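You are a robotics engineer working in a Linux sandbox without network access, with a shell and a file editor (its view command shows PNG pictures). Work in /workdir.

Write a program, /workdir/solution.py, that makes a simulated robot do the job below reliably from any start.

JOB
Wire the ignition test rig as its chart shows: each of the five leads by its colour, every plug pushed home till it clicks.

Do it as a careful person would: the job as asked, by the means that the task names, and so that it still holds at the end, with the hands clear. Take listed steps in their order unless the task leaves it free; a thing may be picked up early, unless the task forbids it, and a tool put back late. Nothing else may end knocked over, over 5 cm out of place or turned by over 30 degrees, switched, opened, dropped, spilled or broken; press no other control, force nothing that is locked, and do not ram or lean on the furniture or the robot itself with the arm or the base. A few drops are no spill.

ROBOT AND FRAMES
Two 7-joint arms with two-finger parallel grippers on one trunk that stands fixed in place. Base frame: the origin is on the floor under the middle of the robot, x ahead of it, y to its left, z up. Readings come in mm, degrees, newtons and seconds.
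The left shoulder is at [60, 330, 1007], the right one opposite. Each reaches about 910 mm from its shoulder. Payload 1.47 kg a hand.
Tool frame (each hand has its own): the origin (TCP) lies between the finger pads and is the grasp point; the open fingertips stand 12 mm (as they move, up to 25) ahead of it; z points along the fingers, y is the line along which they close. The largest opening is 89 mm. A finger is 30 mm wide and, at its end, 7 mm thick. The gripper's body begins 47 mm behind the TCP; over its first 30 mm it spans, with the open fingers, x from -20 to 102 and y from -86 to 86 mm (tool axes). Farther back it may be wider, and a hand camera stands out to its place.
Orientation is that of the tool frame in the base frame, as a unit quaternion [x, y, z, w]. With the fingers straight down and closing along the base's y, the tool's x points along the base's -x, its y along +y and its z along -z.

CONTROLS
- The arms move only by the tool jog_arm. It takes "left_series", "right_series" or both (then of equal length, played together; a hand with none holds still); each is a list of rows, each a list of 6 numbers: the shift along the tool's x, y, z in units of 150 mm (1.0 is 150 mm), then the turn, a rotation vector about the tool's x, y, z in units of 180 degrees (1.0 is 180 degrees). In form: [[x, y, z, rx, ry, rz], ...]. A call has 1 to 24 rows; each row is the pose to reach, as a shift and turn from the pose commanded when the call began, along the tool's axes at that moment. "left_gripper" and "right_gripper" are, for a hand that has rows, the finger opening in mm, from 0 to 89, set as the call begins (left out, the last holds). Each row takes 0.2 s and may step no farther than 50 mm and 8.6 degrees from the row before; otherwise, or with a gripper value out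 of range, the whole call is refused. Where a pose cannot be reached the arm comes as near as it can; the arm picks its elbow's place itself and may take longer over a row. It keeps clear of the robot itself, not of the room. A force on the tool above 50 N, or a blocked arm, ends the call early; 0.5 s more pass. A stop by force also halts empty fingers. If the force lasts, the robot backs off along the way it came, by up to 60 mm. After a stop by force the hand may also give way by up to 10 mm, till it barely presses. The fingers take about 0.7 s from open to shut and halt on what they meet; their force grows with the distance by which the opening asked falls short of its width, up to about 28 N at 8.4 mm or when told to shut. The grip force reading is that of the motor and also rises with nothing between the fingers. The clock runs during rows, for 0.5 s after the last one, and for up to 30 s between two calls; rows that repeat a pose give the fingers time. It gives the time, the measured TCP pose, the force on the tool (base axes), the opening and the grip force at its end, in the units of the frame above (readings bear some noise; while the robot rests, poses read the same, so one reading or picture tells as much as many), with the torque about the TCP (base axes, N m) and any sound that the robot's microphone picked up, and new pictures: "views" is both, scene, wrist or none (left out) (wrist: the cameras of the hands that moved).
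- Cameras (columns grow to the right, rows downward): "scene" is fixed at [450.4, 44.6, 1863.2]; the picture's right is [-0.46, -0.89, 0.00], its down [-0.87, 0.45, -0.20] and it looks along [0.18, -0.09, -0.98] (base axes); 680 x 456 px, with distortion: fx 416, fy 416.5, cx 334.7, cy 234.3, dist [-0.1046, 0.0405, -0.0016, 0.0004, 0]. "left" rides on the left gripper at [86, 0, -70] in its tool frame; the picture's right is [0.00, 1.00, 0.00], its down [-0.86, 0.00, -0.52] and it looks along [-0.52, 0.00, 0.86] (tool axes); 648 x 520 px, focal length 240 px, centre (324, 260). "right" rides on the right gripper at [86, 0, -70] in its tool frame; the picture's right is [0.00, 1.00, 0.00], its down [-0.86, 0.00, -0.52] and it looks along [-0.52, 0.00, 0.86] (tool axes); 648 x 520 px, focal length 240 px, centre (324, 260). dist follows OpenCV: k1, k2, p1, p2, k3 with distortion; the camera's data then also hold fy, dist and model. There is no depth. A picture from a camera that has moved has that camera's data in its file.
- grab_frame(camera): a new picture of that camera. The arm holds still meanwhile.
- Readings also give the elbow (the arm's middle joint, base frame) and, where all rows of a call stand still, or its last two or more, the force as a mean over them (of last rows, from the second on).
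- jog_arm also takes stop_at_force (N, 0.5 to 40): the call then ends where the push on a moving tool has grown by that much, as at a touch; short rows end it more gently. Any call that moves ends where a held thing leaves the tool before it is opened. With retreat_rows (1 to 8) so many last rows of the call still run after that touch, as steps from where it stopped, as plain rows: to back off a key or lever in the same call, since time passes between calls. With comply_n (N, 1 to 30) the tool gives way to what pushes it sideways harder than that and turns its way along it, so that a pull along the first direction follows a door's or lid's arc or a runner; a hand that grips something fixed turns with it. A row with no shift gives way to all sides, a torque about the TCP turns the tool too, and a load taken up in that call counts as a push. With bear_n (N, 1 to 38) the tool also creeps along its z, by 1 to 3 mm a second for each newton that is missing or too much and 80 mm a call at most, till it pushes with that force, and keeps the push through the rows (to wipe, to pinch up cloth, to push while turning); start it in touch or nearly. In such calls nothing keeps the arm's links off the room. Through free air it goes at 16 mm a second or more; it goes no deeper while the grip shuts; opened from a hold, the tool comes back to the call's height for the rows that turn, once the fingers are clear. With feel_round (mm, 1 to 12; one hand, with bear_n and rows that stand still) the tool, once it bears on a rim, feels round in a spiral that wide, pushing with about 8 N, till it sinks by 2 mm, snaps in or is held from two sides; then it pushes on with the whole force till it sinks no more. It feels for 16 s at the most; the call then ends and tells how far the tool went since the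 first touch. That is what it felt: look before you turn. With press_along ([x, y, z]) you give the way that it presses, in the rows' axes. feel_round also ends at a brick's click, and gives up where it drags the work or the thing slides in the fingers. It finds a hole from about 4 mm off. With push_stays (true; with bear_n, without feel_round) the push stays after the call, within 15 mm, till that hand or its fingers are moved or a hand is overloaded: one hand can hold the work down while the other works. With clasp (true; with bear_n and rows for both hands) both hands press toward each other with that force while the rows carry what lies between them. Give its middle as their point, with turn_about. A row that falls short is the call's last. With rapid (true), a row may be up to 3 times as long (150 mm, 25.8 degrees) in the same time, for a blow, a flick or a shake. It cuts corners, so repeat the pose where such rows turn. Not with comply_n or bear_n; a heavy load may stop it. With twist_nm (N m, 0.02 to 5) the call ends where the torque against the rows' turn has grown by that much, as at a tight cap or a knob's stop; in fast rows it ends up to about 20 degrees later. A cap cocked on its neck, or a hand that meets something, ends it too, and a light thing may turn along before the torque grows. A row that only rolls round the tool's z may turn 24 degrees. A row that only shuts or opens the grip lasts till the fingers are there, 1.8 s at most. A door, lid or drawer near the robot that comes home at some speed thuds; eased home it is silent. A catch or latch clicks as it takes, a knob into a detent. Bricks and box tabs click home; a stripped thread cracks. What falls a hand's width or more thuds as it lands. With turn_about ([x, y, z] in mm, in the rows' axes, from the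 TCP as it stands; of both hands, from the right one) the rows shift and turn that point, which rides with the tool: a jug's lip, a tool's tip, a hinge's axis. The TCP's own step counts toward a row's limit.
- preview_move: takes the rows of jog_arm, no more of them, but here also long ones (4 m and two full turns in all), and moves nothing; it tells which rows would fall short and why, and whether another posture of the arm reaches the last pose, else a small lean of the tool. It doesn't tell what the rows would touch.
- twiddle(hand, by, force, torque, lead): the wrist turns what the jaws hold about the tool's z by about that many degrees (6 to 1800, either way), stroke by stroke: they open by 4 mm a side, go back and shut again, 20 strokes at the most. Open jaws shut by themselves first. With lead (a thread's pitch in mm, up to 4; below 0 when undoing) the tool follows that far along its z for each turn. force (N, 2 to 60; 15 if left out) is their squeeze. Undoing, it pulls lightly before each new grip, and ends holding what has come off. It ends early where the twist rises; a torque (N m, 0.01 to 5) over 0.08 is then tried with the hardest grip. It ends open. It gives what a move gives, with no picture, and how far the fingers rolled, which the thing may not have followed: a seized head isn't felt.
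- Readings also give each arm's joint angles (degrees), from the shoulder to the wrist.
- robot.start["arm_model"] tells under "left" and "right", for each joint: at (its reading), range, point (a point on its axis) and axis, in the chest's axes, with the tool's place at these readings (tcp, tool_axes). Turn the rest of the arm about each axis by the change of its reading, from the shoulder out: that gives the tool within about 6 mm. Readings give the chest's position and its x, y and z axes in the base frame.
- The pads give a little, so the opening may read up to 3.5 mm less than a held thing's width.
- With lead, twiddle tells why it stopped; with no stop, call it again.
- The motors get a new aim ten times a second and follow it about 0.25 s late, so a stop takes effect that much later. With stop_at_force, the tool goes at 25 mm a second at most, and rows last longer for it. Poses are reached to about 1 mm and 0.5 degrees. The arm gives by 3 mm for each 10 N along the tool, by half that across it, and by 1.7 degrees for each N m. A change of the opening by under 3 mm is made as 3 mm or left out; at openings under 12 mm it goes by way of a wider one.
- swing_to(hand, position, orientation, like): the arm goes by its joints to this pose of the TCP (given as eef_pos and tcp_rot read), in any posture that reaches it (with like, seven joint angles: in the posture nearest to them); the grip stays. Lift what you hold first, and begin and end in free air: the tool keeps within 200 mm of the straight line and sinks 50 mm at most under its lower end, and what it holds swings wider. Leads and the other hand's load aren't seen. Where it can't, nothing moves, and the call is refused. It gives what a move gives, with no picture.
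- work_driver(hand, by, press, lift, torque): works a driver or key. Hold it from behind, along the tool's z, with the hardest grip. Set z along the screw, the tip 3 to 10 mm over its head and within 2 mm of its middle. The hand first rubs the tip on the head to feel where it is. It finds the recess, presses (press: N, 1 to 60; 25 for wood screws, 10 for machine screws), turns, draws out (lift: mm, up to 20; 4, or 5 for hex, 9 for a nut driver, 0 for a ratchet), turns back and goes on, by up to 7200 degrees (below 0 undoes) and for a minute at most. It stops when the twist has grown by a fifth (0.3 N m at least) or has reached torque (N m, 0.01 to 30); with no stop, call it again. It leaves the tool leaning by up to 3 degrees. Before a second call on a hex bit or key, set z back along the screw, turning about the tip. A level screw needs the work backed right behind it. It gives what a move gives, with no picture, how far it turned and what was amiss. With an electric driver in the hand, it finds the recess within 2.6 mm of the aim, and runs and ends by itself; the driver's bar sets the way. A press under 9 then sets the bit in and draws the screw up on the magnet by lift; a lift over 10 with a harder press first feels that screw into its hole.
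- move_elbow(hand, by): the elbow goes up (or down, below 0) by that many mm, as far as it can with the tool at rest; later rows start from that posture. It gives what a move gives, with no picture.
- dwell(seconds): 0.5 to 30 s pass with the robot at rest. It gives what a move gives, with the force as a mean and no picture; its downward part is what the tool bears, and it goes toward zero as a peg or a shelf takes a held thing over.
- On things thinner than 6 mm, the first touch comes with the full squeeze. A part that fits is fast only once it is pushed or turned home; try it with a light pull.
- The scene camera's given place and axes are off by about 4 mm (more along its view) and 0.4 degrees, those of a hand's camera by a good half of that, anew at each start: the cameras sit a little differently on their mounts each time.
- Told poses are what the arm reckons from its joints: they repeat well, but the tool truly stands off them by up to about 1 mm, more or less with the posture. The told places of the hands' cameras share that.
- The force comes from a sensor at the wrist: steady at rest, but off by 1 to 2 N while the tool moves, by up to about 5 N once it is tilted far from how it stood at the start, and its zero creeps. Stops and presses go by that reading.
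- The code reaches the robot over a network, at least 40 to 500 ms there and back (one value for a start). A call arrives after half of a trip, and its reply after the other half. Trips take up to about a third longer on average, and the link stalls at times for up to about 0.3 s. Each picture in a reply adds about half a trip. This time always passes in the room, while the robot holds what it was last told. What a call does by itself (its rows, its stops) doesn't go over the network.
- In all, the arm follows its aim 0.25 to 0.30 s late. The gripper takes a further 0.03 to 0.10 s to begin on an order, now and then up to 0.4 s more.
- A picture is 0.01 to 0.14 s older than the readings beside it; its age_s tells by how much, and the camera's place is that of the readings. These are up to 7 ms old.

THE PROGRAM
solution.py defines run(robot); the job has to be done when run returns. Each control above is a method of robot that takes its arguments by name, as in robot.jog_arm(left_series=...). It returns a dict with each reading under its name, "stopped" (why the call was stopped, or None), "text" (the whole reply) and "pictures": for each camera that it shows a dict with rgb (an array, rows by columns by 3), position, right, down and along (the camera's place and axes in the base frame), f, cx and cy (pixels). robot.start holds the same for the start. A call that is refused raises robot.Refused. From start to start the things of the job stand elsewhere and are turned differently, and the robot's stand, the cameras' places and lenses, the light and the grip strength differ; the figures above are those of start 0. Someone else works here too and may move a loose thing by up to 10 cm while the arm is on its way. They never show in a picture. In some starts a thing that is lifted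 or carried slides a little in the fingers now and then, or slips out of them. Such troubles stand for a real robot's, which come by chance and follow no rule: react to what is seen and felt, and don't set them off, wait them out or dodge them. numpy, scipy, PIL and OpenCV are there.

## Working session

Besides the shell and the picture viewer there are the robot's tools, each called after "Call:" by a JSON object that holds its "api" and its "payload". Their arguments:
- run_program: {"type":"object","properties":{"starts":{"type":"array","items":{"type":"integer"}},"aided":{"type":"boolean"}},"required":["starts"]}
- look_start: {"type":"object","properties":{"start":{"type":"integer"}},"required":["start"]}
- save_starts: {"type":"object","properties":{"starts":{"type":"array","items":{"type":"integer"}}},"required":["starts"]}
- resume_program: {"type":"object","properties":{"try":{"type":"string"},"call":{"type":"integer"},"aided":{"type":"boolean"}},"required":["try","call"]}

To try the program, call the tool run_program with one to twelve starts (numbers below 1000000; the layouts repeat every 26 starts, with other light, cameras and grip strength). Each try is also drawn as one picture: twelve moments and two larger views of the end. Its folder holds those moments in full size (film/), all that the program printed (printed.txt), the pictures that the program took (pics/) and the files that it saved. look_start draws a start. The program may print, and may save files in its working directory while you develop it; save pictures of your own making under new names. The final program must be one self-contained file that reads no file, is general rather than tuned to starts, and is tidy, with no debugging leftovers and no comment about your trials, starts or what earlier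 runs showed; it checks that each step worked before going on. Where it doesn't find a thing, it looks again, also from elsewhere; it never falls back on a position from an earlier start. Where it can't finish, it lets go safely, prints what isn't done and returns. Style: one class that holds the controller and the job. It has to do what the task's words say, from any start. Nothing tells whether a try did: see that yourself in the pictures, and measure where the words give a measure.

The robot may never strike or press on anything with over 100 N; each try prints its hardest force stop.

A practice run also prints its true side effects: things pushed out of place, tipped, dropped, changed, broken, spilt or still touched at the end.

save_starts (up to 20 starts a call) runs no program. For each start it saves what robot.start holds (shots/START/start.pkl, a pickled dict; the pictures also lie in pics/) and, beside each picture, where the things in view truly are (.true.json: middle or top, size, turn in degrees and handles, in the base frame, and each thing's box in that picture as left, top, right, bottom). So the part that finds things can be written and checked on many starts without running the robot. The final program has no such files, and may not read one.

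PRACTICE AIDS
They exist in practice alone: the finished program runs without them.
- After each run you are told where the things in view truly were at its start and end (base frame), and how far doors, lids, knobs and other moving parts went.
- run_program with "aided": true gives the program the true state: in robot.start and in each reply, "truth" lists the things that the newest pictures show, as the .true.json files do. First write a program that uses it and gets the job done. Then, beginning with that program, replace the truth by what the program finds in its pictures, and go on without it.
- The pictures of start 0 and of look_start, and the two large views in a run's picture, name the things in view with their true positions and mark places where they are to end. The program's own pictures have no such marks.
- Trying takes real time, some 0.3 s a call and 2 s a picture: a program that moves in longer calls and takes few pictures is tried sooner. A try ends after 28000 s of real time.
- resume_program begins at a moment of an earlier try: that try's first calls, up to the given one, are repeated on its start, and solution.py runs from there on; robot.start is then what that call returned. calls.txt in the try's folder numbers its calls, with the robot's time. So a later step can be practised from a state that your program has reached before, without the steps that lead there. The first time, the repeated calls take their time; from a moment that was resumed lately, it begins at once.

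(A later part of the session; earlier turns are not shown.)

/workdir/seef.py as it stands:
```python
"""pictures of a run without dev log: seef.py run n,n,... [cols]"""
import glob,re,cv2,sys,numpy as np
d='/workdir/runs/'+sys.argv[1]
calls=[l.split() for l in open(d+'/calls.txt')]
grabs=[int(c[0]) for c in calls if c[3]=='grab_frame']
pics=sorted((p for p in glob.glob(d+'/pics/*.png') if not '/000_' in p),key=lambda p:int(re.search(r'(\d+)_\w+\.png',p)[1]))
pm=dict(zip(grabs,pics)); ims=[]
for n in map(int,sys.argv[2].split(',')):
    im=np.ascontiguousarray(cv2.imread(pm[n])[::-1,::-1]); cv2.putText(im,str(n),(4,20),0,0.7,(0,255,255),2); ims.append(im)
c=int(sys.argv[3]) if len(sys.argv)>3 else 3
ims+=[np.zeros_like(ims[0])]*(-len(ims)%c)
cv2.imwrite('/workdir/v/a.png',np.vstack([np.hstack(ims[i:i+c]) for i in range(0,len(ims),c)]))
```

```bash
cd /workdir && sed -n 420,860p solution.py
```

```text
    return np.max(crowds, axis=0)


def gap_at(top, colour, socket):
    """How far short of home a top view shows a plug of that colour in the socket; endless for none."""
    gaps = np.arange(-4.0, 15.0, 0.5)
    fits = [plug_match(top, colour, seat(socket) - (gap, 0, 0), heading(0)) for gap in gaps]
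    return gaps[np.argmax(fits)] if max(fits) > 0.43 else np.inf


def plug_axes(tilt):
    """A held plug's axis and the direction above it, in the tool, when its pin is tilted up so far."""
    return np.array([heading(180, -tilt), heading(180, -tilt - 90)])


def sight_held_plug(view, colour, held):
    """The pixels of a held plug's marks. The view is in the tool's frame, the plug about at `held`."""
    step, middle = 0.2, 30
    along, across = grid(np.arange(-48, 44, step), np.arange(-middle, middle + 1) * step)
    points = np.dstack([held[0] - along, across, np.full_like(along, held[2])])
    patch, along = sample(view, view.rgb.astype(np.float32), points), along[:, 0]
    ground = np.median(patch[along < -30], axis=(0, 1)) + 1
    body = np.median(patch[np.abs(along) < 14, middle - 10:middle + 11], axis=(0, 1)) + 1
    weights = (colour != "black") * body / np.linalg.norm(body) - ground / np.linalg.norm(ground)
    weights /= np.linalg.norm(weights) + 1e-6

    # The front edge is an arc on either side of the pin.
    columns = np.r_[middle - 20:middle - 9, middle + 10:middle + 21]
    rows = np.flatnonzero((along > 8) & (along < 36))
    arc = rows[:, None] - np.round(0.019 * (columns - middle) ** 2).astype(int)
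    edges = sum(patch[arc - k, columns] - patch[arc + k, columns] for k in (2, 4, 6)).mean(axis=1)
    near = np.abs(rows - rows[(edges @ weights).argmax()]) * step < 2.5
    front = rows[(np.linalg.norm(edges, axis=1) * near).argmax()]

    # The sleeve ends where the outline narrows to the lead's width.
    rises = np.pad(np.gradient(patch @ weights, axis=1), ((0, 0), (20, 20)))
    centres = np.arange(-12, 13) + middle + 20
    widths = np.array([(rises[:, centres - half] - rises[:, centres + half]).max(axis=1) for half in range(20)])
    widths /= np.linalg.norm(np.maximum(widths[6:], 0), axis=0) + 1e-3
    ahead = np.arange(-22, 31)
    halves = np.round(np.interp(ahead * step, (-1.2, 0.6, 6.0), (1.7, 2.45, 3.2)) / step).astype(int)
    rows = np.flatnonzero((along > max(along[front] - 56, -43)) & (along < along[front] - 36))
    rear = rows[widths[halves, rows[:, None] + ahead].mean(axis=1).argmax()]
    return project(view, points[[front, rear], middle])


def held_tilt(view, marks, held):
    """How far a held plug's pin is tilted up, going by how far apart its marks are seen, and
    whether the place of its front edge bears that out."""
    def places(pixels):
        return on_level(view, pixels, held[2])[:, 0]

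    tilts = np.arange(-25.0, 21.0)
    expected = [places(project(view, held + PLUG_MARKS @ plug_axes(tilt))) for tilt in tilts]
    tilt = float(np.interp(np.ptp(places(marks)), np.ptp(expected, axis=1), tilts))
    ahead = expected[tilts.searchsorted(0)][0] - places(marks)[0]
    return tilt, abs(3 * ahead - 1.4 - tilt) < 6 + abs(tilt) / 5


def held_middle(view, marks, held, tilt, touch):
    """Where a held plug's middle is in the tool.

    Its front edge lies on a line of sight. How far along that line follows from the pose `touch`,
    at which the pin met the rig's face, or else from the bench on which the barrel lay.
    """
    axes = plug_axes(tilt)
    edge = PLUG_MARKS[0] @ axes

    def middle(depth):
        return (on_level(view, marks[0], depth + edge[2]) - edge) * (1, 0, 1)

    if touch is None:
        return middle(held[2] - BARREL_END * abs(axes[0, 2]))
    depths = held[2] + np.array([-8.0, 6.0])
    return middle(np.interp(0, [placed(middle(depth) + PIN_TIP * axes[0], touch)[0] for depth in depths], depths))


class RigWirer:
    """Finds the rig, reads its chart and plugs in the leads, one plug at a time."""

    def __init__(self, robot):
        self.robot = robot
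        self.readings = dict(robot.start)
        self.heard = Counter()
        self.rig_yaw = 0.0
        self.origin = {hand: np.zeros(3) for hand in SIDES}
        self.mount = {hand: np.zeros(6) for hand in SIDES}
        self.wrist_yaw = {hand: 0.0 for hand in SIDES}
        self.postures = {}
        self.chart = ()
        self.seated = set()
        self.tops = []
        self.setbacks = []
        self.misses = Counter()
        self.troubles = Counter()
        self.relaid = Counter()

    # Moving and looking.

    def set_frame(self, origin, yaw):
        """Take the rig to stand at that place in the robot's base frame, turned so far."""
        self.origin = {hand: origin for hand in SIDES}
        self.rig_yaw = yaw
        self.postures.clear()

    def rig_axes(self):
        return Rotation.from_euler("z", self.rig_yaw, degrees=True).as_matrix()

    def pose(self, hand):
        place = (self.readings[f"{hand}_eef_pos"] - self.origin[hand]) @ self.rig_axes()
        axes = self.rig_axes().T @ Rotation.from_quat(self.readings[f"{hand}_tcp_rot"]).as_matrix()
        yaw, roll, dip = Rotation.from_matrix(axes @ turned(0).T).as_euler("ZXY", degrees=True)
        return np.array([*place, self.wrist_yaw[hand] + wrap(yaw - self.wrist_yaw[hand]), -dip, roll])

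    def force(self, hand):
        return self.readings[f"{hand}_wrist_force"] @ self.rig_axes()

    def note(self, reply):
        self.readings.update(reply)
        self.heard.update(sound for line in reply["text"].splitlines() if "heard" in line
                          for sound in ("snap", "pop") if sound in line)

    def move(self, paths, grip=None, step=45.0, **options):
        """Lead hands along their paths, and tell whether they got to the end."""
        while True:
            paths = {hand: in_steps(self.pose(hand), path, step) for hand, path in paths.items()}
            count = min(max(map(len, paths.values())), 21)
            goals, call = {}, dict(options)
            for hand, poses in paths.items():
                rows = (poses[:count] + [poses[:count][-1]] * 24)[:count + 2]
                call[f"{hand}_series"] = [as_row(self.pose(hand), pose) for pose in rows]
                if grip is not None:
                    call[f"{hand}_gripper"] = float(grip)
                goals[hand] = rows[-1]
            try:
                reply = self.robot.jog_arm(**call)
            except self.robot.Refused:
                return False
            self.note(reply)
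            self.wrist_yaw.update({hand: goal[3] for hand, goal in goals.items()})
            if reply["stopped"] or any(np.abs(self.pose(hand) - goal).max() > 5 for hand, goal in goals.items()):
                return False
            paths = {hand: poses[count:] for hand, poses in paths.items() if poses[count:]}
            if not paths:
                return True

    def shift(self, hand, by, **options):
        return self.move({hand: [self.pose(hand) + np.pad(by, (0, 3))]}, **options)

    def set_grip(self, hand, opening):
        self.move({hand: [self.pose(hand)]}, grip=opening)

    def tool_view(self, hand):
        """A new picture of that hand's camera, placed in the tool's frame."""
        self.note(self.robot.grab_frame(camera=hand))
        picture = self.readings["pictures"][hand]
        view = SimpleNamespace(hand=hand, rgb=np.ascontiguousarray(picture["rgb"], np.uint8), f=picture["f"],
                               centre=np.array([picture["cx"], picture["cy"]]) - 0.5,
                               position=CAMERA_PLACE, axes=CAMERA_AXES)
        return remounted(view, self.mount[hand])

    def view(self, hand):
        """A new picture of that hand's camera, placed in the rig's frame."""
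        view = self.tool_view(hand)
        pose = self.pose(hand)
        view.position, view.axes = placed(view.position, pose), view.axes @ turned(*pose[3:]).T
        return view

    def travel(self, paths, grip):
        """Lead empty hands along their paths; if one is held back, free it and go on."""
        if self.move(paths, grip):
            return True
        if self.readings["stopped"]:
            self.let_go(max(paths, key=lambda hand: np.linalg.norm(self.force(hand))))
        return self.move({hand: path[-1:] for hand, path in paths.items()}, grip)

    def look_from(self, pose):
        """Both hands' views, from that pose and its mirror image."""
        self.move(mirrored(pose), grip=89)
        return [self.view(hand) for hand in SIDES]

    def from_shoulder(self, hand, place):
        return self.origin[hand] + self.rig_axes() @ place - SHOULDER * (1, SIDES[hand], 1)

    def spare_reach(self, hand, pose):
        """How much farther than that pose the arm could stretch."""
        axis = self.rig_axes() @ turned(*pose[3:])[:, 2]
        wrist = self.from_shoulder(hand, pose[:3]) - WRIST_BACK * axis
        along = wrist @ axis
        return ARM_SPAN - np.hypot(along, np.linalg.norm(wrist - along * axis) - WRIST_OFFSET)

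    def wrist_turn(self, hand, place, yaw):
        """The yaw nearest to that one which this wrist can take, counted the way round that it turns."""
        x, y, _ = self.from_shoulder(hand, place)
        middle = np.degrees(np.arctan2(y, x)) - self.rig_yaw + WRIST_MIDDLE * SIDES[hand]
        return middle + np.clip(wrap(yaw - middle), -WRIST_SWING, WRIST_SWING)

    def parked(self, hand):
        place = (np.array([400.0, 420.0 * SIDES[hand], 1000.0]) - self.origin[hand]) @ self.rig_axes()
        return np.array([*place, 10.0 * SIDES[hand], 0.0, 0.0])

    def approach(self, hand, path, grip):
        """Lead one hand along a path while the other makes room."""
        return self.travel({other: path if other == hand else [self.parked(other)] for other in SIDES}, grip)

    def spread_elbow(self, hand):
        """Bring an arm into the posture that leaves its wrist the most room to turn."""
        for y in (260.0, 360.0):
            try:
                self.note(self.robot.swing_to(hand=hand, position=[440.0, SIDES[hand] * y, 1030.0],
                                              orientation=[0.0, 1.0, 0.0, 0.0], like=ELBOW_OUT))
            except self.robot.Refused:
                continue
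            self.wrist_yaw[hand] = 0.0
            return

    def take_station(self, pose):
        """Bring both hands to that pose and its mirror image, and mend a posture that has drifted."""
        self.travel(mirrored(pose), 24)
        for hand in SIDES:
            angles = np.array(self.readings[f"{hand}_joint angles"])
            if np.abs(angles - self.postures.setdefault((hand, pose), angles)).max() > POSTURE_DRIFT:
                self.spread_elbow(hand)
                self.travel({hand: mirrored(pose)[hand]}, 24)

    # Finding the rig and reading its chart.

    def find_rig(self):
        """Look for the row of sockets from one pose after another, till close views bear a sighting out."""
        for pose in ((480, 170, 930, 0, 25, 0), (440, 250, 970, 0, 30, 0), (500, 130, 900, 0, 20, 0),
                     (400, 170, 930, 0, 30, 0)):
            count, *row = max(match_socket_row(view, find_dots(view.rgb)) for view in self.look_from(pose))
            if count > 6:
                self.set_frame(np.array(row[:3]) - (0, 0, SOCKET_Z), row[3])
                if self.calibrate():
                    return True
                self.set_frame(np.zeros(3), 0.0)
        return False

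    def feel_bench(self, hand):
        """How far above its supposed place that hand feels the bench, at a spot free of leads."""
        spots = bench_spots()
        costs = 200 * crowding(self.tops, None, spots)
        costs += [distance(spot, (-170, 190 * SIDES[hand])) / 30 for spot in spots]
        pose = np.array([*spots[costs.argmin(), :2], FINGER_TIP, 0, 0, 0])
        self.approach(hand, [advanced(pose, -110), advanced(pose, -20)], 24)
        self.move({hand: [advanced(pose, 20)]}, step=2, stop_at_force=2.5)
        height = self.pose(hand)[2] - FINGER_TIP
        self.move({hand: [advanced(pose, -130)]})
        return height

    def calibrate(self):
        """Fit the rig's place and the cameras' seats to the feel of the bench and close views of the sockets."""
        self.map_bench(STATIONS[0])
        heights = {hand: self.feel_bench(hand) for hand in SIDES}
        views = []
        for pose in ((-150, 170, 190, 0, 20, 0), (-75, 215, 100, 8, 22, 0), (-120, 150, 115, 40, 0, 0),
                     (-100, 230, 105, 85, 0, 0), (-130, 190, 130, 5, 0, 0)):
            views += self.look_from(pose)
        dots = [np.vstack([find_dots(view.rgb), (-99, -99)]) for view in views]
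        spread = np.array([20, 20, 20, 2] + 2 * [0.6, 0.6, 0.6, 1.5, 1.5, 2, 0.25, 0.25, 0.25])

        def of_hand(fit, hand):
            return fit[4:13] if hand == "left" else fit[13:]

        def expected(fit, view):
            own = of_hand(fit, view.hand)
            sockets = fit[:3] + own[:3] + (0, 0, SOCKET_Z) + SOCKET_Y[:, None] * heading(fit[3] + 90)
            return project(remounted(view, own[3:]), sockets)

        def misfit(fit, pairs):
            errors = [(expected(fit, view)[sockets] - pixels).ravel() / 0.3 for view, sockets, pixels in pairs]
            felt = [(fit[2] + of_hand(fit, hand)[2] - height) / 0.15 for hand, height in heights.items()]
            return np.concatenate([*errors, felt, fit / spread])

        fit = np.zeros(len(spread))
        for tolerance in (9, 5, 2.5, 1.5):
            pairs = []
            for view, found in zip(views, dots):
                apart = np.linalg.norm(expected(fit, view)[:, None] - found, axis=2)
                sockets = np.flatnonzero(apart.min(axis=1) < tolerance)
                pairs.append((view, sockets, found[apart[sockets].argmin(axis=1)]))
            fit = optimize.least_squares(misfit, fit, loss="soft_l1", args=(pairs,)).x
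        if any(sum(len(sockets) for view, sockets, _ in pairs if view.hand == hand) < 10 for hand in SIDES):
            return False
        for hand in SIDES:
            self.origin[hand] = self.origin[hand] + self.rig_axes() @ (fit[:3] + of_hand(fit, hand)[:3])
            self.mount[hand] = of_hand(fit, hand)[3:]
        self.rig_yaw += fit[3]
        return True

    def read_chart(self):
        votes = Counter()
        for pose in ((-80, 130, 360, 0, 55, 0), (-120, 160, 340, 0, 60, 0), (-60, 130, 330, 0, 62, 0)):
            for view in self.look_from(pose):
                votes += read_terminals(view.rgb)
            for colours, count in votes.most_common(1):
                if count >= 6 and count > 0.7 * sum(votes.values()):
                    self.chart = colours
                    return True
        return False

    # Finding the loose plugs.

    def obstacles(self, *sockets):
        return np.array([*RIG_BOXES, *map(seated_box, self.seated.union(sockets))])

    def map_area(self, hand, area, cell, boxes):
        """What that hand's camera shows of an area, apart from what its fingers and those boxes hide."""
        top = top_view(self.view(hand), area, cell)
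        for box in boxes:
            hide(top, corners(box))
        for side in SIDES.values():
            finger = finger_points(self.readings[f"{hand}_opening"], side)
            hide(top, placed(finger[finger[:, 2] > -21], self.pose(hand)))
        separate_colours(top)
        return top

    def map_bench(self, pose):
        self.take_station(pose)
        self.tops = [self.map_area(hand, np.clip(BENCH, (-np.inf, low), (np.inf, high)), 1.25, self.obstacles())
                     for hand, low, high in (("left", -90, np.inf), ("right", -np.inf, 90))]

    def sockets(self, colour, seated=False):
        return [socket for socket, name in enumerate(self.chart)
                if name == colour and (socket in self.seated) == seated]

    def all_seated(self):
        return len(self.seated) == len(self.chart)

    def lead_length(self, colour):
        return np.ptp(SOCKET_Y[[name == colour for name in self.chart]]) + LEAD_SLACK

    def missed(self, colour):
        """Whether that lead's next plug has failed to go into its socket before."""
        return any(self.misses[hand, socket] for hand in SIDES for socket in self.sockets(colour))

    def note_setback(self, plug, hand, grasp, cost):
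        """Remember a try at a plug, so that the next one there is made in another way."""
        costs = {other: cost + (other == hand) * (1 if grasp else 7) for other in SIDES}
        self.setbacks.append(SimpleNamespace(colour=plug.colour, middle=plug.middle, costs=costs,
                                             grip=grasp and grasp.held[0]))

    def setbacks_at(self, plug):
        return [setback for setback in self.setbacks
                if setback.colour == plug.colour and distance(setback.middle, plug.middle) < 25]

    def survey(self, pose):
        """The loose plugs that the two cameras see from that pose."""
        self.map_bench(pose)
        plugs = []
        for colour in COLOURS:
            found = []
            for plug in sorted((plug for top in self.tops for plug in find_lying_plugs(top, colour)),
                               key=lambda plug: 0.06 * len(self.setbacks_at(plug)) - plug.quality):
                if all(distance(plug.middle, other.middle) > 14 for other in found):
                    found.append(plug)
            found = found[:len(self.sockets(colour))]
            for plug in found:
                plug.partner = next((other for other in found if other is not plug), None)
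            plugs += found
        return plugs

    # Choosing the next step.

    def grasp(self, hand, plug, grip, boxes, spare):
        """The best stance for that hand to take a lying plug at that place along it, or None."""
        yaw = self.wrist_turn(hand, plug.middle, plug.yaw)
        for lean, opening, cost in STANCES:
            lowest = (opening / 2 + FINGER_THICKNESS) * abs(np.sin(np.radians(lean)))
            held = np.array([grip, 0.0, FINGER_TIP - (PLUG_RADIUS - lowest) / np.cos(np.radians(lean))])
            pose = holding(held, plug.middle, yaw, lean)
            reach = self.spare_reach(hand, pose)
            if reach > 6 * spare and room(placed(hand_points(opening), pose), boxes) > spare:
                cost += (yaw / 130) ** 2 + 0.4 * abs(wrap(yaw - plug.yaw)) + 2 * ramp(reach, 35, 10)
                return SimpleNamespace(hand=hand, pose=pose, held=held, opening=opening, upright=lean == 0, cost=cost)
        return None

    def best_grasp(self, hand, plug, boxes, spare):
        """The grasp that best keeps clear of other leads and of what went wrong before, or None."""
        grasps = []
        for grip, cost in GRIPS:
            grasp = self.grasp(hand, plug, grip, boxes, spare)
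            if grasp:
                first, grasp.between, second = clutter(plug, grip)
                grasp.beside = max(first, second)
                grasp.cost += cost + 14 * ramp(grasp.between, 12, 40)
                grasp.cost += sum(2.5 * ramp(part, 10, 40) + part / 50 for part in (first, second))
                grasp.cost += sum(past.costs[hand] + 5 * (past.grip == grip) for past in self.setbacks_at(plug))
                grasp.cost += 2.5 * (self.missed(plug.colour) and grip == USUAL_HOLD[0])
                grasps.append(grasp)
        return min(grasps, key=lambda grasp: grasp.cost, default=None)

    def hardship(self, plug, boxes, hands=tuple(SIDES)):
        """What it costs to take a plug with the best of those hands."""
        grasps = [self.grasp(hand, plug, USUAL_HOLD[0], boxes, 2.5) for hand in hands]
        return min([grasp.cost for grasp in grasps if grasp] + [25.0])

    def roll_for(self, hand, socket):
        """The least roll about the plug with which that hand reaches a socket, or None."""
        for roll in -SIDES[hand] * np.arange(0, 31, 10):
            if self.spare_reach(hand, holding(USUAL_HOLD, seat(socket), 0, roll)) > 22:
                return roll
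        return None

    def takers(self, socket):
        return [hand for hand in SIDES if self.roll_for(hand, socket) is not None]

    def effort(self, hand, plug, socket, boxes):
        """What it costs that hand to take a plug and bring it to the socket, or to the other hand."""
        grasp, roll = self.best_grasp(hand, plug, boxes, 2.5), self.roll_for(hand, socket)
        return grasp.cost + (7.0 if roll is None else abs(roll) / 20) if grasp else np.inf

    def clear_spot(self, hand, colour, socket, near):
        """How to lay a plug, not far from the pose `near`, so that it is easy to take to its socket."""
        spots, boxes, takers = bench_spots(), self.obstacles(), self.takers(socket)
        costs = 200 * crowding(self.tops, colour, spots) + [distance(spot, near) / 30 for spot in spots]
        for other in self.sockets(colour, seated=True):
            costs += 50 * ramp(np.linalg.norm(spots - seat(other), axis=1) - self.lead_length(colour), -110, -60)
        best = SimpleNamespace(middle=near[:3], yaw=near[3], cost=np.inf)
        for k, turn in product(np.argsort(costs), (0, 30, -30, 60, -60, 90, -90)):
            if costs[k] + abs(turn) / 25 < best.cost:
                plug = SimpleNamespace(middle=spots[k], yaw=self.wrist_turn(hand, spots[k], near[3] + turn))
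                plug.cost = costs[k] + abs(plug.yaw - near[3]) / 25 + self.hardship(plug, boxes, takers)
                grasp = plug.cost < best.cost and self.grasp(hand, plug, USUAL_HOLD[0], boxes, 2.5)
                if grasp and grasp.upright:
                    best = plug
        return best

    def hoist(self, hand, colour, socket):
        """A path for the hand that lifts a lead off the others and, on the way to that socket, lays
        its far end along the bench's front edge; with the cost of taking it from there."""
        length, boxes = self.lead_length(colour), self.obstacles(socket)
        last = next(other for other, name in enumerate(self.chart) if name == colour and other != socket)
        spots, takers = bench_spots(), self.takers(last)
        x, y, _ = spots.T
        aside = SOCKET_Y[socket] - y
        slack = length - np.hypot(x - CARRY_X, aside)
        costs = 80 * crowding(self.tops, colour, spots) + np.maximum(slack - 220, 0) / 2
        costs += np.abs(x - BENCH[0, 0] - 65) / 20 + np.abs(y - SOCKET_Y[last]) / 150
        costs[(x > BENCH[0, 0] + 95) | (slack < 120) | (np.abs(aside) < 100)] = np.inf
```

```bash
cd /workdir && sed -n 860,1290p solution.py
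```

```text
        costs[(x > BENCH[0, 0] + 95) | (slack < 120) | (np.abs(aside) < 100)] = np.inf
        best = SimpleNamespace(hand=hand, path=[], cost=np.inf)
        for k, lift in product(np.argsort(costs), (170, 120, 70)):
            cost, side, sweep = costs[k] + (170 - lift) / 50, np.sign(aside[k]), abs(aside[k]) - 40
            path = [np.array([x[k], y[k] + side * along, length + above, 0, pitch, 0])
                    for along, above, pitch in ((-70, lift, 65), (0, 0, 50), (sweep, -sweep, 30))]
            if cost < best.cost and self.spare_reach(hand, path[0]) > 20:
                cost += self.hardship(SimpleNamespace(middle=spots[k], yaw=-90 * side), boxes, takers)
                if cost < best.cost:
                    best = SimpleNamespace(hand=hand, path=path, cost=cost)
        return best

    def harm(self, plug, socket, plugs):
        """What it costs the other leads when that plug goes next; leads close to the rig go first."""
        sockets = self.sockets(plug.colour)
        others = [other for other in plugs if other.colour != plug.colour]
        cost = sum(self.hardship(other, self.obstacles(socket)) - self.hardship(other, self.obstacles())
                   for other in others if other.middle[0] > -130)
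        if len(sockets) == 2:
            high, low = SOCKET_Y[sockets]
            cost += 8 + 1.5 * sum(low - 25 < other.middle[1] < high + 25 and other.middle[0] > -190 for other in others)
        nearest = max(other.middle[0] for other in (plug, plug.partner) if other)
        return cost - 0.03 * nearest - 8 * ramp(nearest, -75, -25)

    def sequel(self, plug, socket):
        """What it costs later when a lead's first plug goes straight to that socket.

        A lead that is folded far back hooks round the leads that lie on it.
        """
        if plug.partner is None:
            return 30.0
        last = next(other for other in self.sockets(plug.colour) if other != socket)
        cost = 18 * ramp((plug.middle[1] - SOCKET_Y[socket]) * np.sign(last - socket), 115, 230)
        after = self.obstacles(socket)
        moved = dragged(plug.partner, seat(socket) - (60, 0, 0), self.lead_length(plug.colour) - 50)
        if moved:
            return cost + 2 + 80 * crowding(self.tops, plug.colour, moved.middle[None])[0] + self.hardship(moved, after)
        return cost + min([self.effort(hand, plug.partner, last, after) for hand in SIDES] + [30.0])

    def plans(self, plug, plugs):
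        """Every way to bring a loose plug to its socket, with its cost; a plan without a hand is to
        lay the lead anew. A plan's chore is the part of its cost that putting it off would not save."""
        colour, sockets = plug.colour, self.sockets(plug.colour)
        if plug.partner:
            socket = sockets[0 if plug.middle[1] > plug.partner.middle[1] else 1]
        else:
            socket = min(sockets, key=lambda socket: abs(SOCKET_Y[socket] - plug.middle[1]))
        cost = self.harm(plug, socket, plugs)
        anew = 15 + 4 * self.relaid[colour] if len(sockets) == 1 else 55 + 12 * self.relaid[colour]
        yield SimpleNamespace(plug=plug, hand=None, cost=cost + anew, chore=0.0)
        cost += 20 * max(0.62 - plug.quality, 0) + self.troubles[colour]
        later = self.sequel(plug, socket) if len(sockets) == 2 else 0.0
        for hand in SIDES:
            own = cost + self.effort(hand, plug, socket, self.obstacles()) + 4 * self.misses[hand, socket]
            ways = [([], later)]
            if own < np.inf and later > 10:
                hoist = self.hoist(hand, colour, socket)
                ways.append((hoist.path, 10 + hoist.cost))
            for path, chore in ways:
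                yield SimpleNamespace(plug=plug, hand=hand, socket=socket, path=path, cost=own + chore, chore=chore)

    def next_plan(self, plugs):
        """The best plan for the lead that should go next, or None if no plug is in sight."""
        plans = [plan for plug in plugs for plan in self.plans(plug, plugs)]
        bests = {plan.plug.colour: plan for plan in sorted(plans, key=lambda plan: -plan.cost)}
        return min(bests.values(), key=lambda plan: plan.cost - 0.7 * plan.chore, default=None)

    # Taking a plug from the bench.

    def hover(self, hand, plug):
        """Look at a plug from just above it; gives it as it lies now, with the way to take it."""
        for _ in range(3):
            grasp = self.best_grasp(hand, plug, self.obstacles(), 1.5)
            if grasp is None:
                break
            above = advanced(grasp.pose, -78)
            if not self.approach(hand, [advanced(above, -40), above], grasp.opening):
                break
            area = np.clip(plug.middle[:2] + np.array([[-75.0], [75.0]]), *BENCH)
            seen = fit_lying_plug(self.map_area(hand, area, 0.8, self.obstacles()), plug.colour, *plug.middle[:2])
            if seen.quality < 0.45:
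                break
            if distance(seen.middle, plug.middle) < 8 and abs(wrap(seen.yaw - plug.yaw)) < 20:
                return seen, self.best_grasp(hand, seen, self.obstacles(), 1.5)
            plug = seen
        return plug, None

    def close_on(self, grasp):
        """Come down over a plug and grip it; gives where its middle is in the tool, or None.

        The fingers stop short of the bench where a lead lies there.
        """
        hand = grasp.hand
        short = grasp.beside > 12 and grasp.upright
        descent = [advanced(grasp.pose, depth) for depth in (range(-7, -3) if short else range(-4, 4))]
        arrived = self.move({hand: [advanced(grasp.pose, -60), advanced(grasp.pose, -20)]}, grasp.opening)
        for _ in range(2 if arrived else 0):
            touched = not self.move({hand: descent}, step=4, stop_at_force=2.5)
            if self.pose(hand)[2] < grasp.pose[2] + 5.5:
                self.move({hand: [advanced(self.pose(hand), -0.4 * touched)]})
                self.set_grip(hand, 0)
                if abs(self.readings[f"{hand}_opening"] - 2 * PLUG_RADIUS) > 1.2:
                    break
                gap = self.pose(hand)[2] - grasp.pose[2]
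                return grasp.held + (0, 0, 0.4 if touched and gap < 2.4 else gap)
        self.let_go(hand, grasp.opening)
        return None

    def pick_up(self, hand, plug):
        """Take a lying plug; gives where its middle is in the tool, or None."""
        plug, grasp = self.hover(hand, plug)
        covered = bool(grasp) and grasp.between > 25 and not self.setbacks_at(plug)
        held = self.close_on(grasp) if grasp and not covered else None
        if held is None:
            self.note_setback(plug, hand, grasp, 8 if covered else 1)
        return held

    def lift_path(self, hand):
        """A way up that first draws the pin out from under any lead across it."""
        start = advanced(self.pose(hand), -3)
        back = advanced(start, -6) - np.pad(22 * heading(start[3]), (0, 3))
        low = back if room(placed(hand_points(2 * PLUG_RADIUS + 4), back), self.obstacles()) > 1 else start
        return [start, low, advanced(low, low[2] - CARRY_Z - USUAL_HOLD[2])]

    # Bringing a plug home.

    def slacken(self, hand):
        """Give way to a lead that pulls the hand aside, keeping off the rig."""
        pull = np.linalg.norm(self.force(hand)[:2])
        if pull > 1.2:
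            goal = self.pose(hand) + np.pad(35 * self.force(hand)[:2] / pull, (0, 4))
            goal[0] = min(goal[0], -80)
            self.move({hand: [goal]}, step=10, stop_at_force=float(min(pull + 5, PUSH)))

    def rise(self, hand, opening):
        """Open a little, rise, open wide and go on up till any lead caught on the fingers must be felt."""
        self.set_grip(hand, opening)
        pose = self.pose(hand)
        above = advanced(pose, min(pose[2] - LOW_Z, 0))
        if pose[0] > -35 and abs(pose[3]) < 10:
            pose[0] -= 3
            above[0] = min(above[0], pose[0])
        if not self.move({hand: [pose, above]}, step=25, stop_at_force=4):
            return False
        self.set_grip(hand, 89)
        if np.linalg.norm(self.force(hand)) > 4:
            self.set_grip(hand, opening)
            return False
        clear = above + 0.4 * (mirrored(STATIONS[0])[hand][0] - above)
        clear[2:4] = max(above[2], CLEAR_Z), above[3]
        return self.move({hand: [clear]}, step=25, stop_at_force=4) or not self.readings["stopped"]

    def let_go(self, hand, opening=22):
        """Let go and rise clear. A lead that is caught on the fingers is given slack and tipped off them,
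        or at last drawn away from the rig till it slides off or its plug comes out."""
        for roll in (0, 45, -45, 0, 45, -45):
            if self.rise(hand, opening):
                return
            self.slacken(hand)
            x, y, _, yaw, _, _ = self.pose(hand)
            if roll:
                path = [np.array([min(x, -100), y, LOW_Z, yaw, 0, turn]) for turn in (0, roll)]
                self.move({hand: path}, 89, step=25, stop_at_force=6)
        self.move({hand: [np.array([BENCH[0, 0], y, LOW_Z, yaw, 0, 0])]}, 89, step=25, stop_at_force=30)

    def has_plug(self, hand):
        return self.readings[f"{hand}_opening"] > PLUG_RADIUS

    def carry(self, hand, path):
        """Lead a held plug along a path; where its lead holds it back, give way instead."""
        if self.has_plug(hand) and not self.move({hand: path}, step=25, stop_at_force=6):
            self.slacken(hand)
            return False
        return self.has_plug(hand)

    def put_down(self, hand, held, spot):
        pose = holding(held, spot.middle, spot.yaw)
        if not self.carry(hand, [advanced(pose, PLUG_RADIUS - CARRY_Z), advanced(pose, -8)]):
            pose = self.pose(hand)
            pose[2:] = held[2] + PLUG_RADIUS, pose[3], 0, 0
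        if self.has_plug(hand):
            self.move({hand: [advanced(pose, depth) for depth in range(-6, 4)]}, step=5, stop_at_force=3)

    def press(self, hand, tip, rock=0.0):
        """Push a held plug firmly toward the rig, rocking it about its tip by so many degrees."""
        start = self.pose(hand)
        path = [holding(tip, placed(tip, start) + (step * (0.7 if rock else 1.5), 0, 0), start[3], start[5],
                        start[4] + rock * np.sin(step * np.pi / 4)) for step in range(1, 22 if not rock else 43)]
        borne = np.linalg.norm(self.force(hand))
        self.move({hand: path}, stop_at_force=float(np.clip(PUSH - borne, 12, PUSH)))

    def push_home(self, hand, colour, held, socket, roll):
        """Push the held plug into a socket, and tell whether it clicked."""
        tip, tilt, touch = held, 0.0, None
        clicks = self.heard["snap"]

        def at(depth):
            return holding(tip, np.array([depth, SOCKET_Y[socket], SOCKET_Z]), 0, roll, -tilt)

        def depth():
            return placed(tip, self.pose(hand))[0]

        def clicked():
            return self.heard["snap"] > clicks

        for attempt in range(3):
            view = self.tool_view(hand)
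            marks = sight_held_plug(view, colour, held)
            seen, sure = held_tilt(view, marks, held)
            seen *= (sure and abs(seen) > 2.5, sure, not sure)[attempt]
            tip = held_middle(view, marks, held, seen, touch) + PIN_TIP * plug_axes(seen)[0]
            for tilt in np.linspace(seen, 0, 9):
                home = at(PIN_TIP - BARREL_END)
                if self.spare_reach(hand, home) > 10 and room(placed(hand_points(13), home), RIG_BOXES) > 1:
                    break
            if abs(seen - tilt) > 5:
                continue
            if not (self.carry(hand, [at(-8)]) and self.carry(hand, [at(-6)])):
                break
            self.move({hand: [at(10)]}, step=1.5, stop_at_force=6)
            on_face = depth() < 3.5 and not clicked()
            if on_face and attempt == 0:
                touch = self.pose(hand)
            else:
                if on_face:
                    self.move({hand: [self.pose(hand)]}, bear_n=10, feel_round=5,
                              press_along=plug_axes(tilt)[0].tolist())
                if self.has_plug(hand):
                    self.press(hand, tip)
                if self.has_plug(hand) and not clicked() and depth() > 3.5:
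                    self.press(hand, tip, rock=3.5)
                if clicked():
                    return True
            self.shift(hand, (-depth() - 9, 0, 0), step=4)
            if not self.has_plug(hand):
                break
        return False

    def deliver(self, hand, colour, held, socket, path):
        """Carry a held plug along a path and on into its socket, or else lay it down again."""
        firm = REAR_HOLD[0] <= held[0] <= USUAL_HOLD[0] and held[2] < FINGER_TIP - 1.4
        roll = self.roll_for(hand, socket) if firm else None
        front = np.array([CARRY_X, SOCKET_Y[socket], CARRY_Z])
        near = self.pose(hand) if path[-1][2] < 2 * CARRY_Z else holding(held, front, 0)
        if roll is not None:
            path = path + [holding(held, place, 0, roll)
                           for place in (front, seat(socket) + (-36, 0, 6), seat(socket) - (24, 0, 0))]
        if not self.carry(hand, path):
            self.troubles[colour] += 8 * self.has_plug(hand)
        elif roll is not None and self.push_home(hand, colour, held, socket, roll):
            self.seated.add(socket)
            self.troubles[colour] = 0
        elif roll is not None:
            self.misses[hand, socket] += 1
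            self.carry(hand, [holding(held, front, 0, roll)])
        if socket not in self.seated and self.has_plug(hand):
            self.put_down(hand, held, self.clear_spot(hand, colour, socket, near))
        self.let_go(hand)

    def carry_out(self, plan):
        hand = plan.hand
        self.troubles[plan.plug.colour] += 2
        held = self.pick_up(hand, plan.plug)
        if held is None:
            return
        path = self.lift_path(hand)
        if plan.path:
            path += [np.array([min(path[-1][0], CARRY_X), path[-1][1], 200, 0, 0, 0]), *plan.path]
        self.deliver(hand, plan.plug.colour, held, plan.socket, path)

    # Plugs that are in their sockets.

    def nearer_hand(self, socket):
        return max(SIDES, key=lambda hand: self.spare_reach(hand, holding(REAR_HOLD, seat(socket), 0)))

    def take_seated(self, hand, socket):
        """Close the hand where that socket's plug should be, and tell whether it got there."""
        pose = holding(REAR_HOLD, seat(socket), 0, self.roll_for(hand, socket) or 0)
        if self.approach(hand, [advanced(pose, -110), advanced(pose, -30)], 22):
            self.move({hand: [pose]}, step=5, stop_at_force=4)
            if self.pose(hand)[2] < pose[2] + 4:
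                self.set_grip(hand, 0)
                return True
        self.let_go(hand)
        return False

    def seat_gaps(self):
        """How far short of home each socket's plug is seen to be; endless where none is seen."""
        sights = []
        for pose in ((-50, 240, 170, 5, 0, 0), (-50, 110, 170, 5, 0, 0)):
            self.travel(mirrored(pose), 89)
            for hand, side in SIDES.items():
                area = np.array([[-110, side * pose[1] - 170], [90, side * pose[1] + 170]])
                top = self.map_area(hand, area, 1.0, [])
                sights.append([gap_at(top, colour, socket) for socket, colour in enumerate(self.chart)])
        gaps = np.ma.masked_invalid(sights).mean(axis=0).filled(np.inf)
        return gaps - min(np.median(gaps), -1.0)

    def check_seats(self):
        """Push on each plug that may not be home, and replug any that stays out. Once all are in,
        each gets that push, as a tug on its lead can draw it back by less than the cameras show."""
        pushed = set()
        for _ in range(3):
            gaps = dict(enumerate(self.seat_gaps()))
            stuck = [socket for socket in pushed & self.seated if 4.5 < gaps[socket] < np.inf]
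            doubtful = [socket for socket, gap in gaps.items() if socket not in pushed
                        and (gap > 1.5 or self.all_seated() if socket in self.seated else gap < np.inf)]
            if not stuck and not doubtful:
                return
            for socket in doubtful:
                if not self.push_on(socket, gaps[socket]):
                    stuck.append(socket)
            for socket in stuck:
                self.replug(socket)
            pushed.update(doubtful)

    def push_on(self, socket, gap):
        """Feel for the plug in a socket and push it home; it is seen to be short by about that gap.
        Gives False for a plug that is there but has never clicked."""
        hand = self.nearer_hand(socket)
        if not self.take_seated(hand, socket):
            return True
        there, clicks = self.has_plug(hand), self.heard["snap"]
        if there:
            tip = REAR_HOLD + (PIN_TIP - min(gap, 14)) * plug_axes(0)[0]
            self.press(hand, tip)
            if self.heard["snap"] == clicks and 4.5 < gap < np.inf:
                self.press(hand, tip, rock=3.5)
            if self.heard["snap"] > clicks:
                self.seated.add(socket)
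        else:
            self.seated.discard(socket)
        self.let_go(hand)
        return socket in self.seated or not there

    def replug(self, socket):
        """Pull a plug and plug it in again; on the way, a loose far end is lifted off the other leads
        and laid on a clear spot."""
        colour, hand, path = self.chart[socket], self.nearer_hand(socket), []
        if self.sockets(colour):
            hoist = min((self.hoist(taker, colour, socket) for taker in self.takers(socket) or [hand]),
                        key=lambda hoist: hoist.cost + 10 * (hoist.hand != hand))
            hand, path = hoist.hand, hoist.path
        if not self.take_seated(hand, socket):
            return
        if self.has_plug(hand) and not self.shift(hand, (-30, 0, 0), step=3, stop_at_force=25):
            self.let_go(hand)
            return
        self.seated.discard(socket)
        front = holding(REAR_HOLD, np.array([CARRY_X, SOCKET_Y[socket], CARRY_Z]), 0)
        self.deliver(hand, colour, REAR_HOLD, socket, [front, *path])

    def draw_out(self, colour):
        """Pinch a lead where it lies free, far from a seated end, lift it off the others and lay it
        along the bench's front edge."""
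        grasps, seated = [], self.sockets(colour, seated=True)
        for stretch, hand in product([part for top in self.tops for part in find_stretches(top, colour)], SIDES):
            grasp = self.grasp(hand, stretch, 0.0, self.obstacles(), 2.5)
            if grasp:
                grasp.cost += sum(clutter(stretch, 0.0)) / 12 + 6 * len(self.setbacks_at(stretch))
                grasp.cost -= sum(distance(stretch.middle, seat(socket)) for socket in seated) / 20
                grasps.append((grasp, stretch))
        if not grasps:
            return
        grasp, stretch = min(grasps, key=lambda pair: pair[0].cost)
        hand, side, front = grasp.hand, SIDES[grasp.hand], BENCH[0, 0] + 60
        self.note_setback(stretch, hand, grasp, 0)
        if self.approach(hand, [advanced(grasp.pose, -120), advanced(grasp.pose, -20)], grasp.opening):
            self.move({hand: [advanced(grasp.pose, 3)]}, step=2, stop_at_force=2.5)
            self.set_grip(hand, 0)
            path = [advanced(grasp.pose, -80), np.array([front, 0, self.lead_length(colour), 0, 60, 0]),
                    np.array([front, 300 * side, 60, 0, 0, 0])]
            if not self.move({hand: path}, step=25, stop_at_force=8):
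                self.slacken(hand)
                pose = self.pose(hand)
                self.move({hand: [np.array([*pose[:2], 60, pose[3], 0, 0])]}, step=25, stop_at_force=4)
        self.let_go(hand)

    def lay_anew(self, colour):
        """Get a lead out from under the others: by its seated plug or, if it has none or that has
        failed twice, by the lead itself."""
        self.relaid[colour] += 1
        self.troubles[colour] = 0
        seated = self.sockets(colour, seated=True)
        if seated and self.relaid[colour] % 3:
            self.replug(seated[0])
        else:
            self.draw_out(colour)

    # The job.

    def wire(self):
        idle, pops = 0, 0
        for _ in range(MOST_TRIES):
            if self.all_seated() or self.heard["pop"] > pops or idle == len(STATIONS):
                self.check_seats()
                pops = self.heard["pop"]
                if self.all_seated():
                    return
            plan = self.next_plan(self.survey(STATIONS[idle % len(STATIONS)]))
            idle = 0 if plan else idle + 1
            if plan and plan.hand:
                self.carry_out(plan)
            elif plan:
                self.lay_anew(plan.plug.colour)
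            elif idle > len(STATIONS):
                self.lay_anew(min(filter(self.sockets, COLOURS), key=self.relaid.__getitem__))
                idle = 0
        self.check_seats()

    def do_job(self):
        for hand in SIDES:
            self.spread_elbow(hand)
        if not self.find_rig():
            print("Not done: the rig's sockets were not found, so no lead is plugged in.")
        elif not self.read_chart():
            print("Not done: the chart could not be read, so no lead is plugged in.")
        else:
            self.wire()
            for socket, colour in enumerate(self.chart):
                if socket not in self.seated:
                    print(f"Not done: no {colour} plug is home in socket {socket + 1} from the left.")
        self.move({hand: [self.parked(hand)] for hand in SIDES})


def run(robot):
    RigWirer(robot).do_job()
```

```bash
cd /workdir && python3 seef.py 038_start183 285,286,288,298,299,301 3
```

```text
(no output)
```

View /workdir/v/a.png

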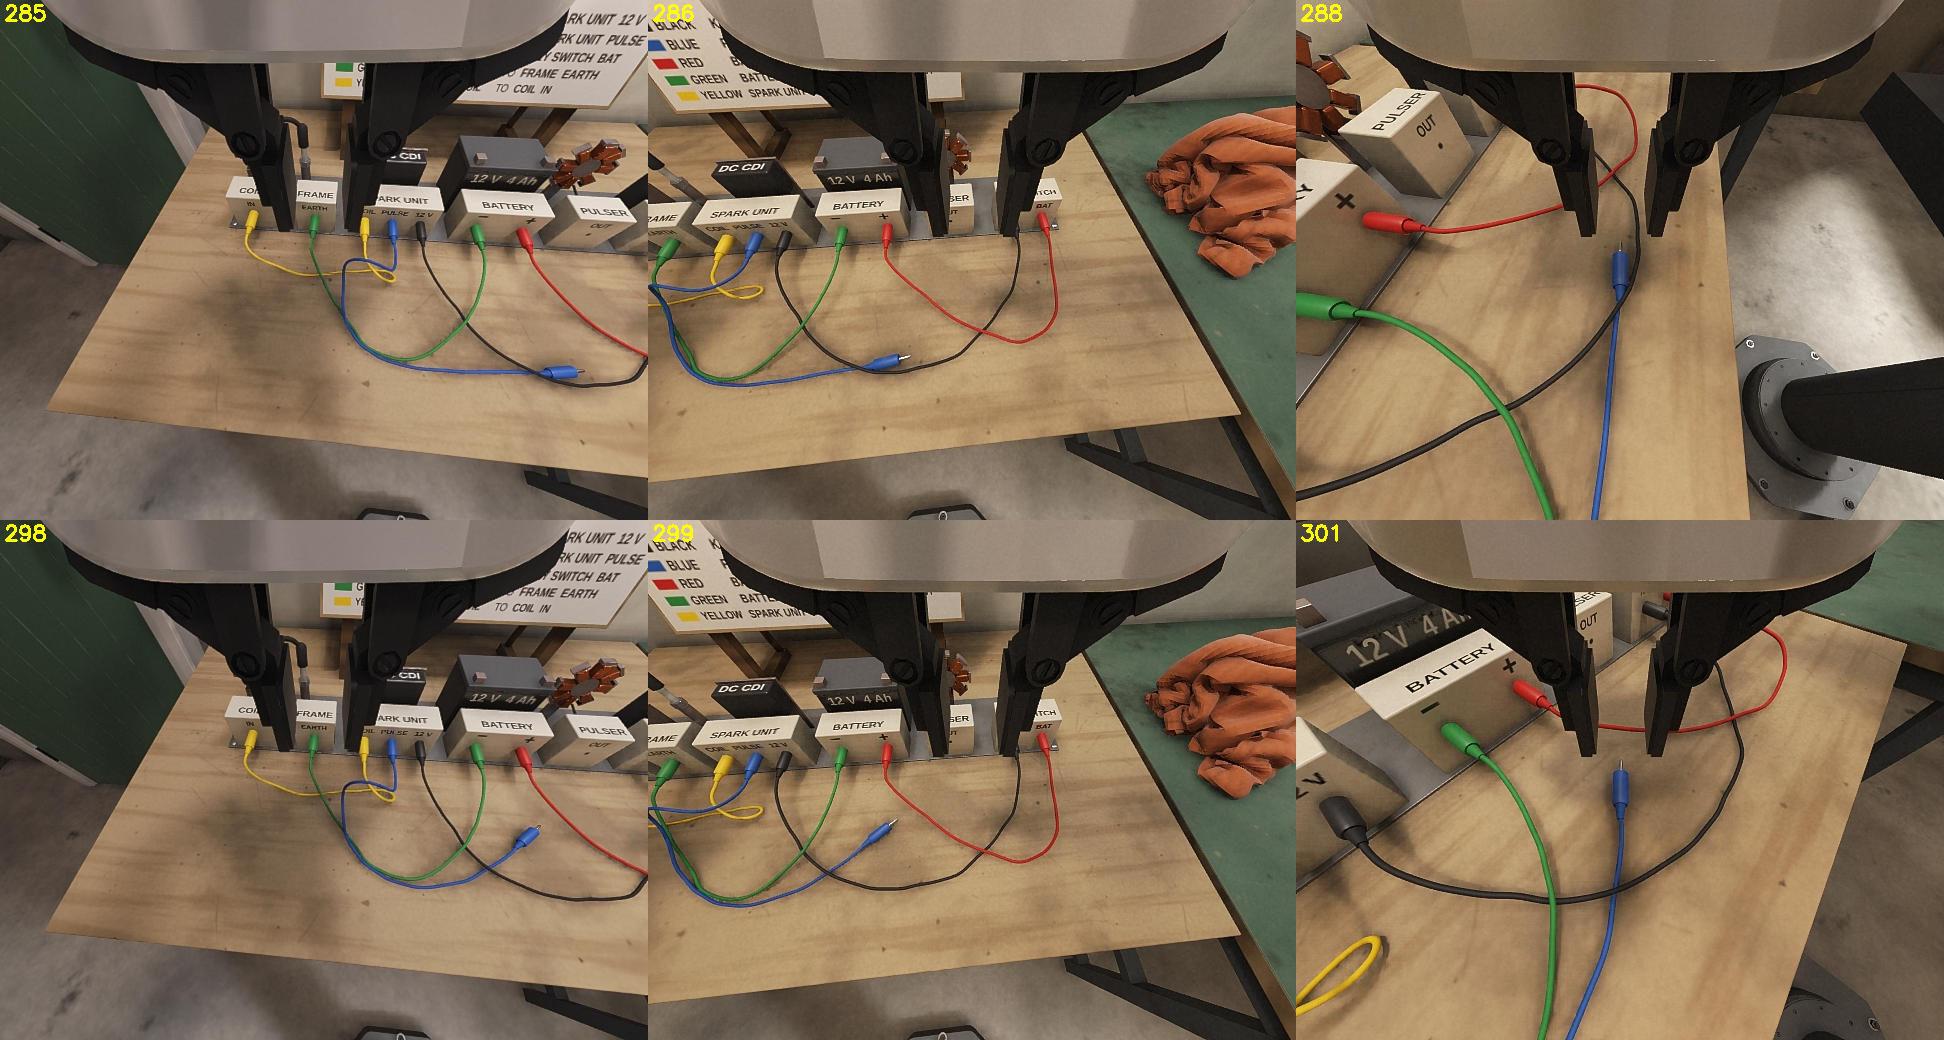

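```bash
cd /workdir && cat > solution.py <<'E'
def run(robot):
    print(robot.start["stopped"])
    print(robot.start["text"])
E
sed -n 286,296p runs/038_start183/calls.txt; ls runs/038_start183/pics | sed -n '60,80p'
```

```text
286 784.4 s grab_frame
287 788.1 s jog_arm
288 788.2 s grab_frame
289 789.8 s jog_arm
290 792.2 s jog_arm
291 793.5 s jog_arm
292 796.0 s jog_arm
293 797.5 s jog_arm
294 802.0 s jog_arm
295 803.9 s jog_arm
296 809.5 s jog_arm
104_right.png
106_right.json
106_right.png
115_right.json
115_right.png
120_right.json
120_right.png
133_left.json
133_left.png
134_right.json
134_right.png
137_left.json
137_left.png
144_left.json
144_left.png
155_left.json
155_left.png
156_right.json
156_right.png
158_left.json
158_left.png
```

Call:
{"api": "resume_program", "payload": {"try": "038_start183", "call": 292}}

```text
start 183: the program ran to its end; ended at 796 s after 0 calls; force stops 1, the hardest at 50 N; side effects: none; picture: runs/039_start183/film.png
truly, at the start (base frame, mm): black lead middle [553.0, 33.0, 742.0]; black plug middle [606.0, 301.0, 746.0], turned -12.0 degrees; black plug middle [496.0, -235.0, 746.0], turned 166.0 degrees; blue lead middle [578.0, -38.0, 744.0]; blue plug middle [613.0, 206.0, 747.0], turned 4.0 degrees; blue plug middle [540.0, -283.0, 746.0], turned 171.0 degrees; red lead middle [608.0, 201.0, 743.0]; red plug middle [622.0, 425.0, 746.0], turned -2.0 degrees; red plug middle [585.0, -23.0, 746.0], turned 168.0 degrees; green lead middle [608.0, -104.0, 742.0]; green plug middle [616.0, 124.0, 746.0], turned -2.0 degrees; green plug middle [598.0, -331.0, 746.0], turned 177.0 degrees; yellow lead middle [674.0, 102.0, 743.0]; yellow plug middle [654.0, 295.0, 746.0], turned 6.0 degrees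; yellow plug middle [693.0, -92.0, 746.0], turned -174.0 degrees
truly, at the end (base frame, mm): black lead middle [591.0, -40.0, 753.0]; black plug middle [712.0, 125.0, 777.0], turned 92.0 degrees; black plug middle [712.0, -200.0, 777.0], turned 114.0 degrees; blue lead middle [589.0, 155.0, 765.0]; blue plug middle [712.0, 165.0, 777.0], turned 90.0 degrees; blue plug middle [606.0, -9.0, 747.0], turned 39.0 degrees; red lead middle [609.0, -148.0, 762.0]; red plug middle [712.0, -17.0, 777.0], turned 91.0 degrees; red plug middle [712.0, -244.0, 777.0], turned -90.0 degrees; green lead middle [603.0, 157.0, 757.0]; green plug middle [712.0, 278.0, 777.0], turned -162.0 degrees; green plug middle [712.0, 47.0, 777.0], turned 88.0 degrees; yellow lead middle [654.0, 250.0, 756.0]; yellow plug middle [712.0, 370.0, 777.0], turned 100.0 degrees; yellow plug middle [712.0, 205.0, 777.0], turned -92.0 degrees
stopped in row 1 (right hand): the force on the tool passed its limit at 50 N (the readings are from after the stop); the commanded pose is now the measured one
clock: 796.0
left_eef_pos: [400.2, 420.0, 1000.7]
left_tcp_rot: [-0.085, 0.996, -0.001, -0.001]
left_wrist_force: [0.1, 0.1, -0.3]
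left_mean force: [-0.04, 0.1, -0.31]
left_torque: [0.0, 0.04, 0.0]
left_opening: 24.5
left_grip_force: 0.0
left_joint angles: [-111.7, 61.4, 123.9, 130.4, -46.8, 93.7, -141.2]
left_elbow: [11.0, 571.8, 1172.9]
right_eef_pos: [542.3, -15.1, 772.6]
right_tcp_rot: [0.651, 0.759, -0.006, 0.0]
right_wrist_force: [-0.2, -0.1, -1.3]
right_mean force: [0.19, 0.17, 0.53]
right_torque: [-0.01, -0.04, -0.02]
right_opening: 10.8
right_grip_force: 0.0
right_joint angles: [-6.5, 47.8, 48.3, 99.0, -43.4, 54.4, -39.1]
right_elbow: [304.1, -318.2, 1177.9]
right joints allow a turn about the tool's z of: [270.0, -140.0]
chest position: [0.1, 0.1, 1007.1]
chest axes: [[1.0, 0.0, -0.0001], [0.0, 1.0, 0.0001], [0.0001, -0.0001, 1.0]]
stops so far: 1, the hardest at 50 N
stopped in row 1 (right hand): the force on the tool passed its limit at 50 N (the readings are from after the stop); the commanded pose is now the measured one
```

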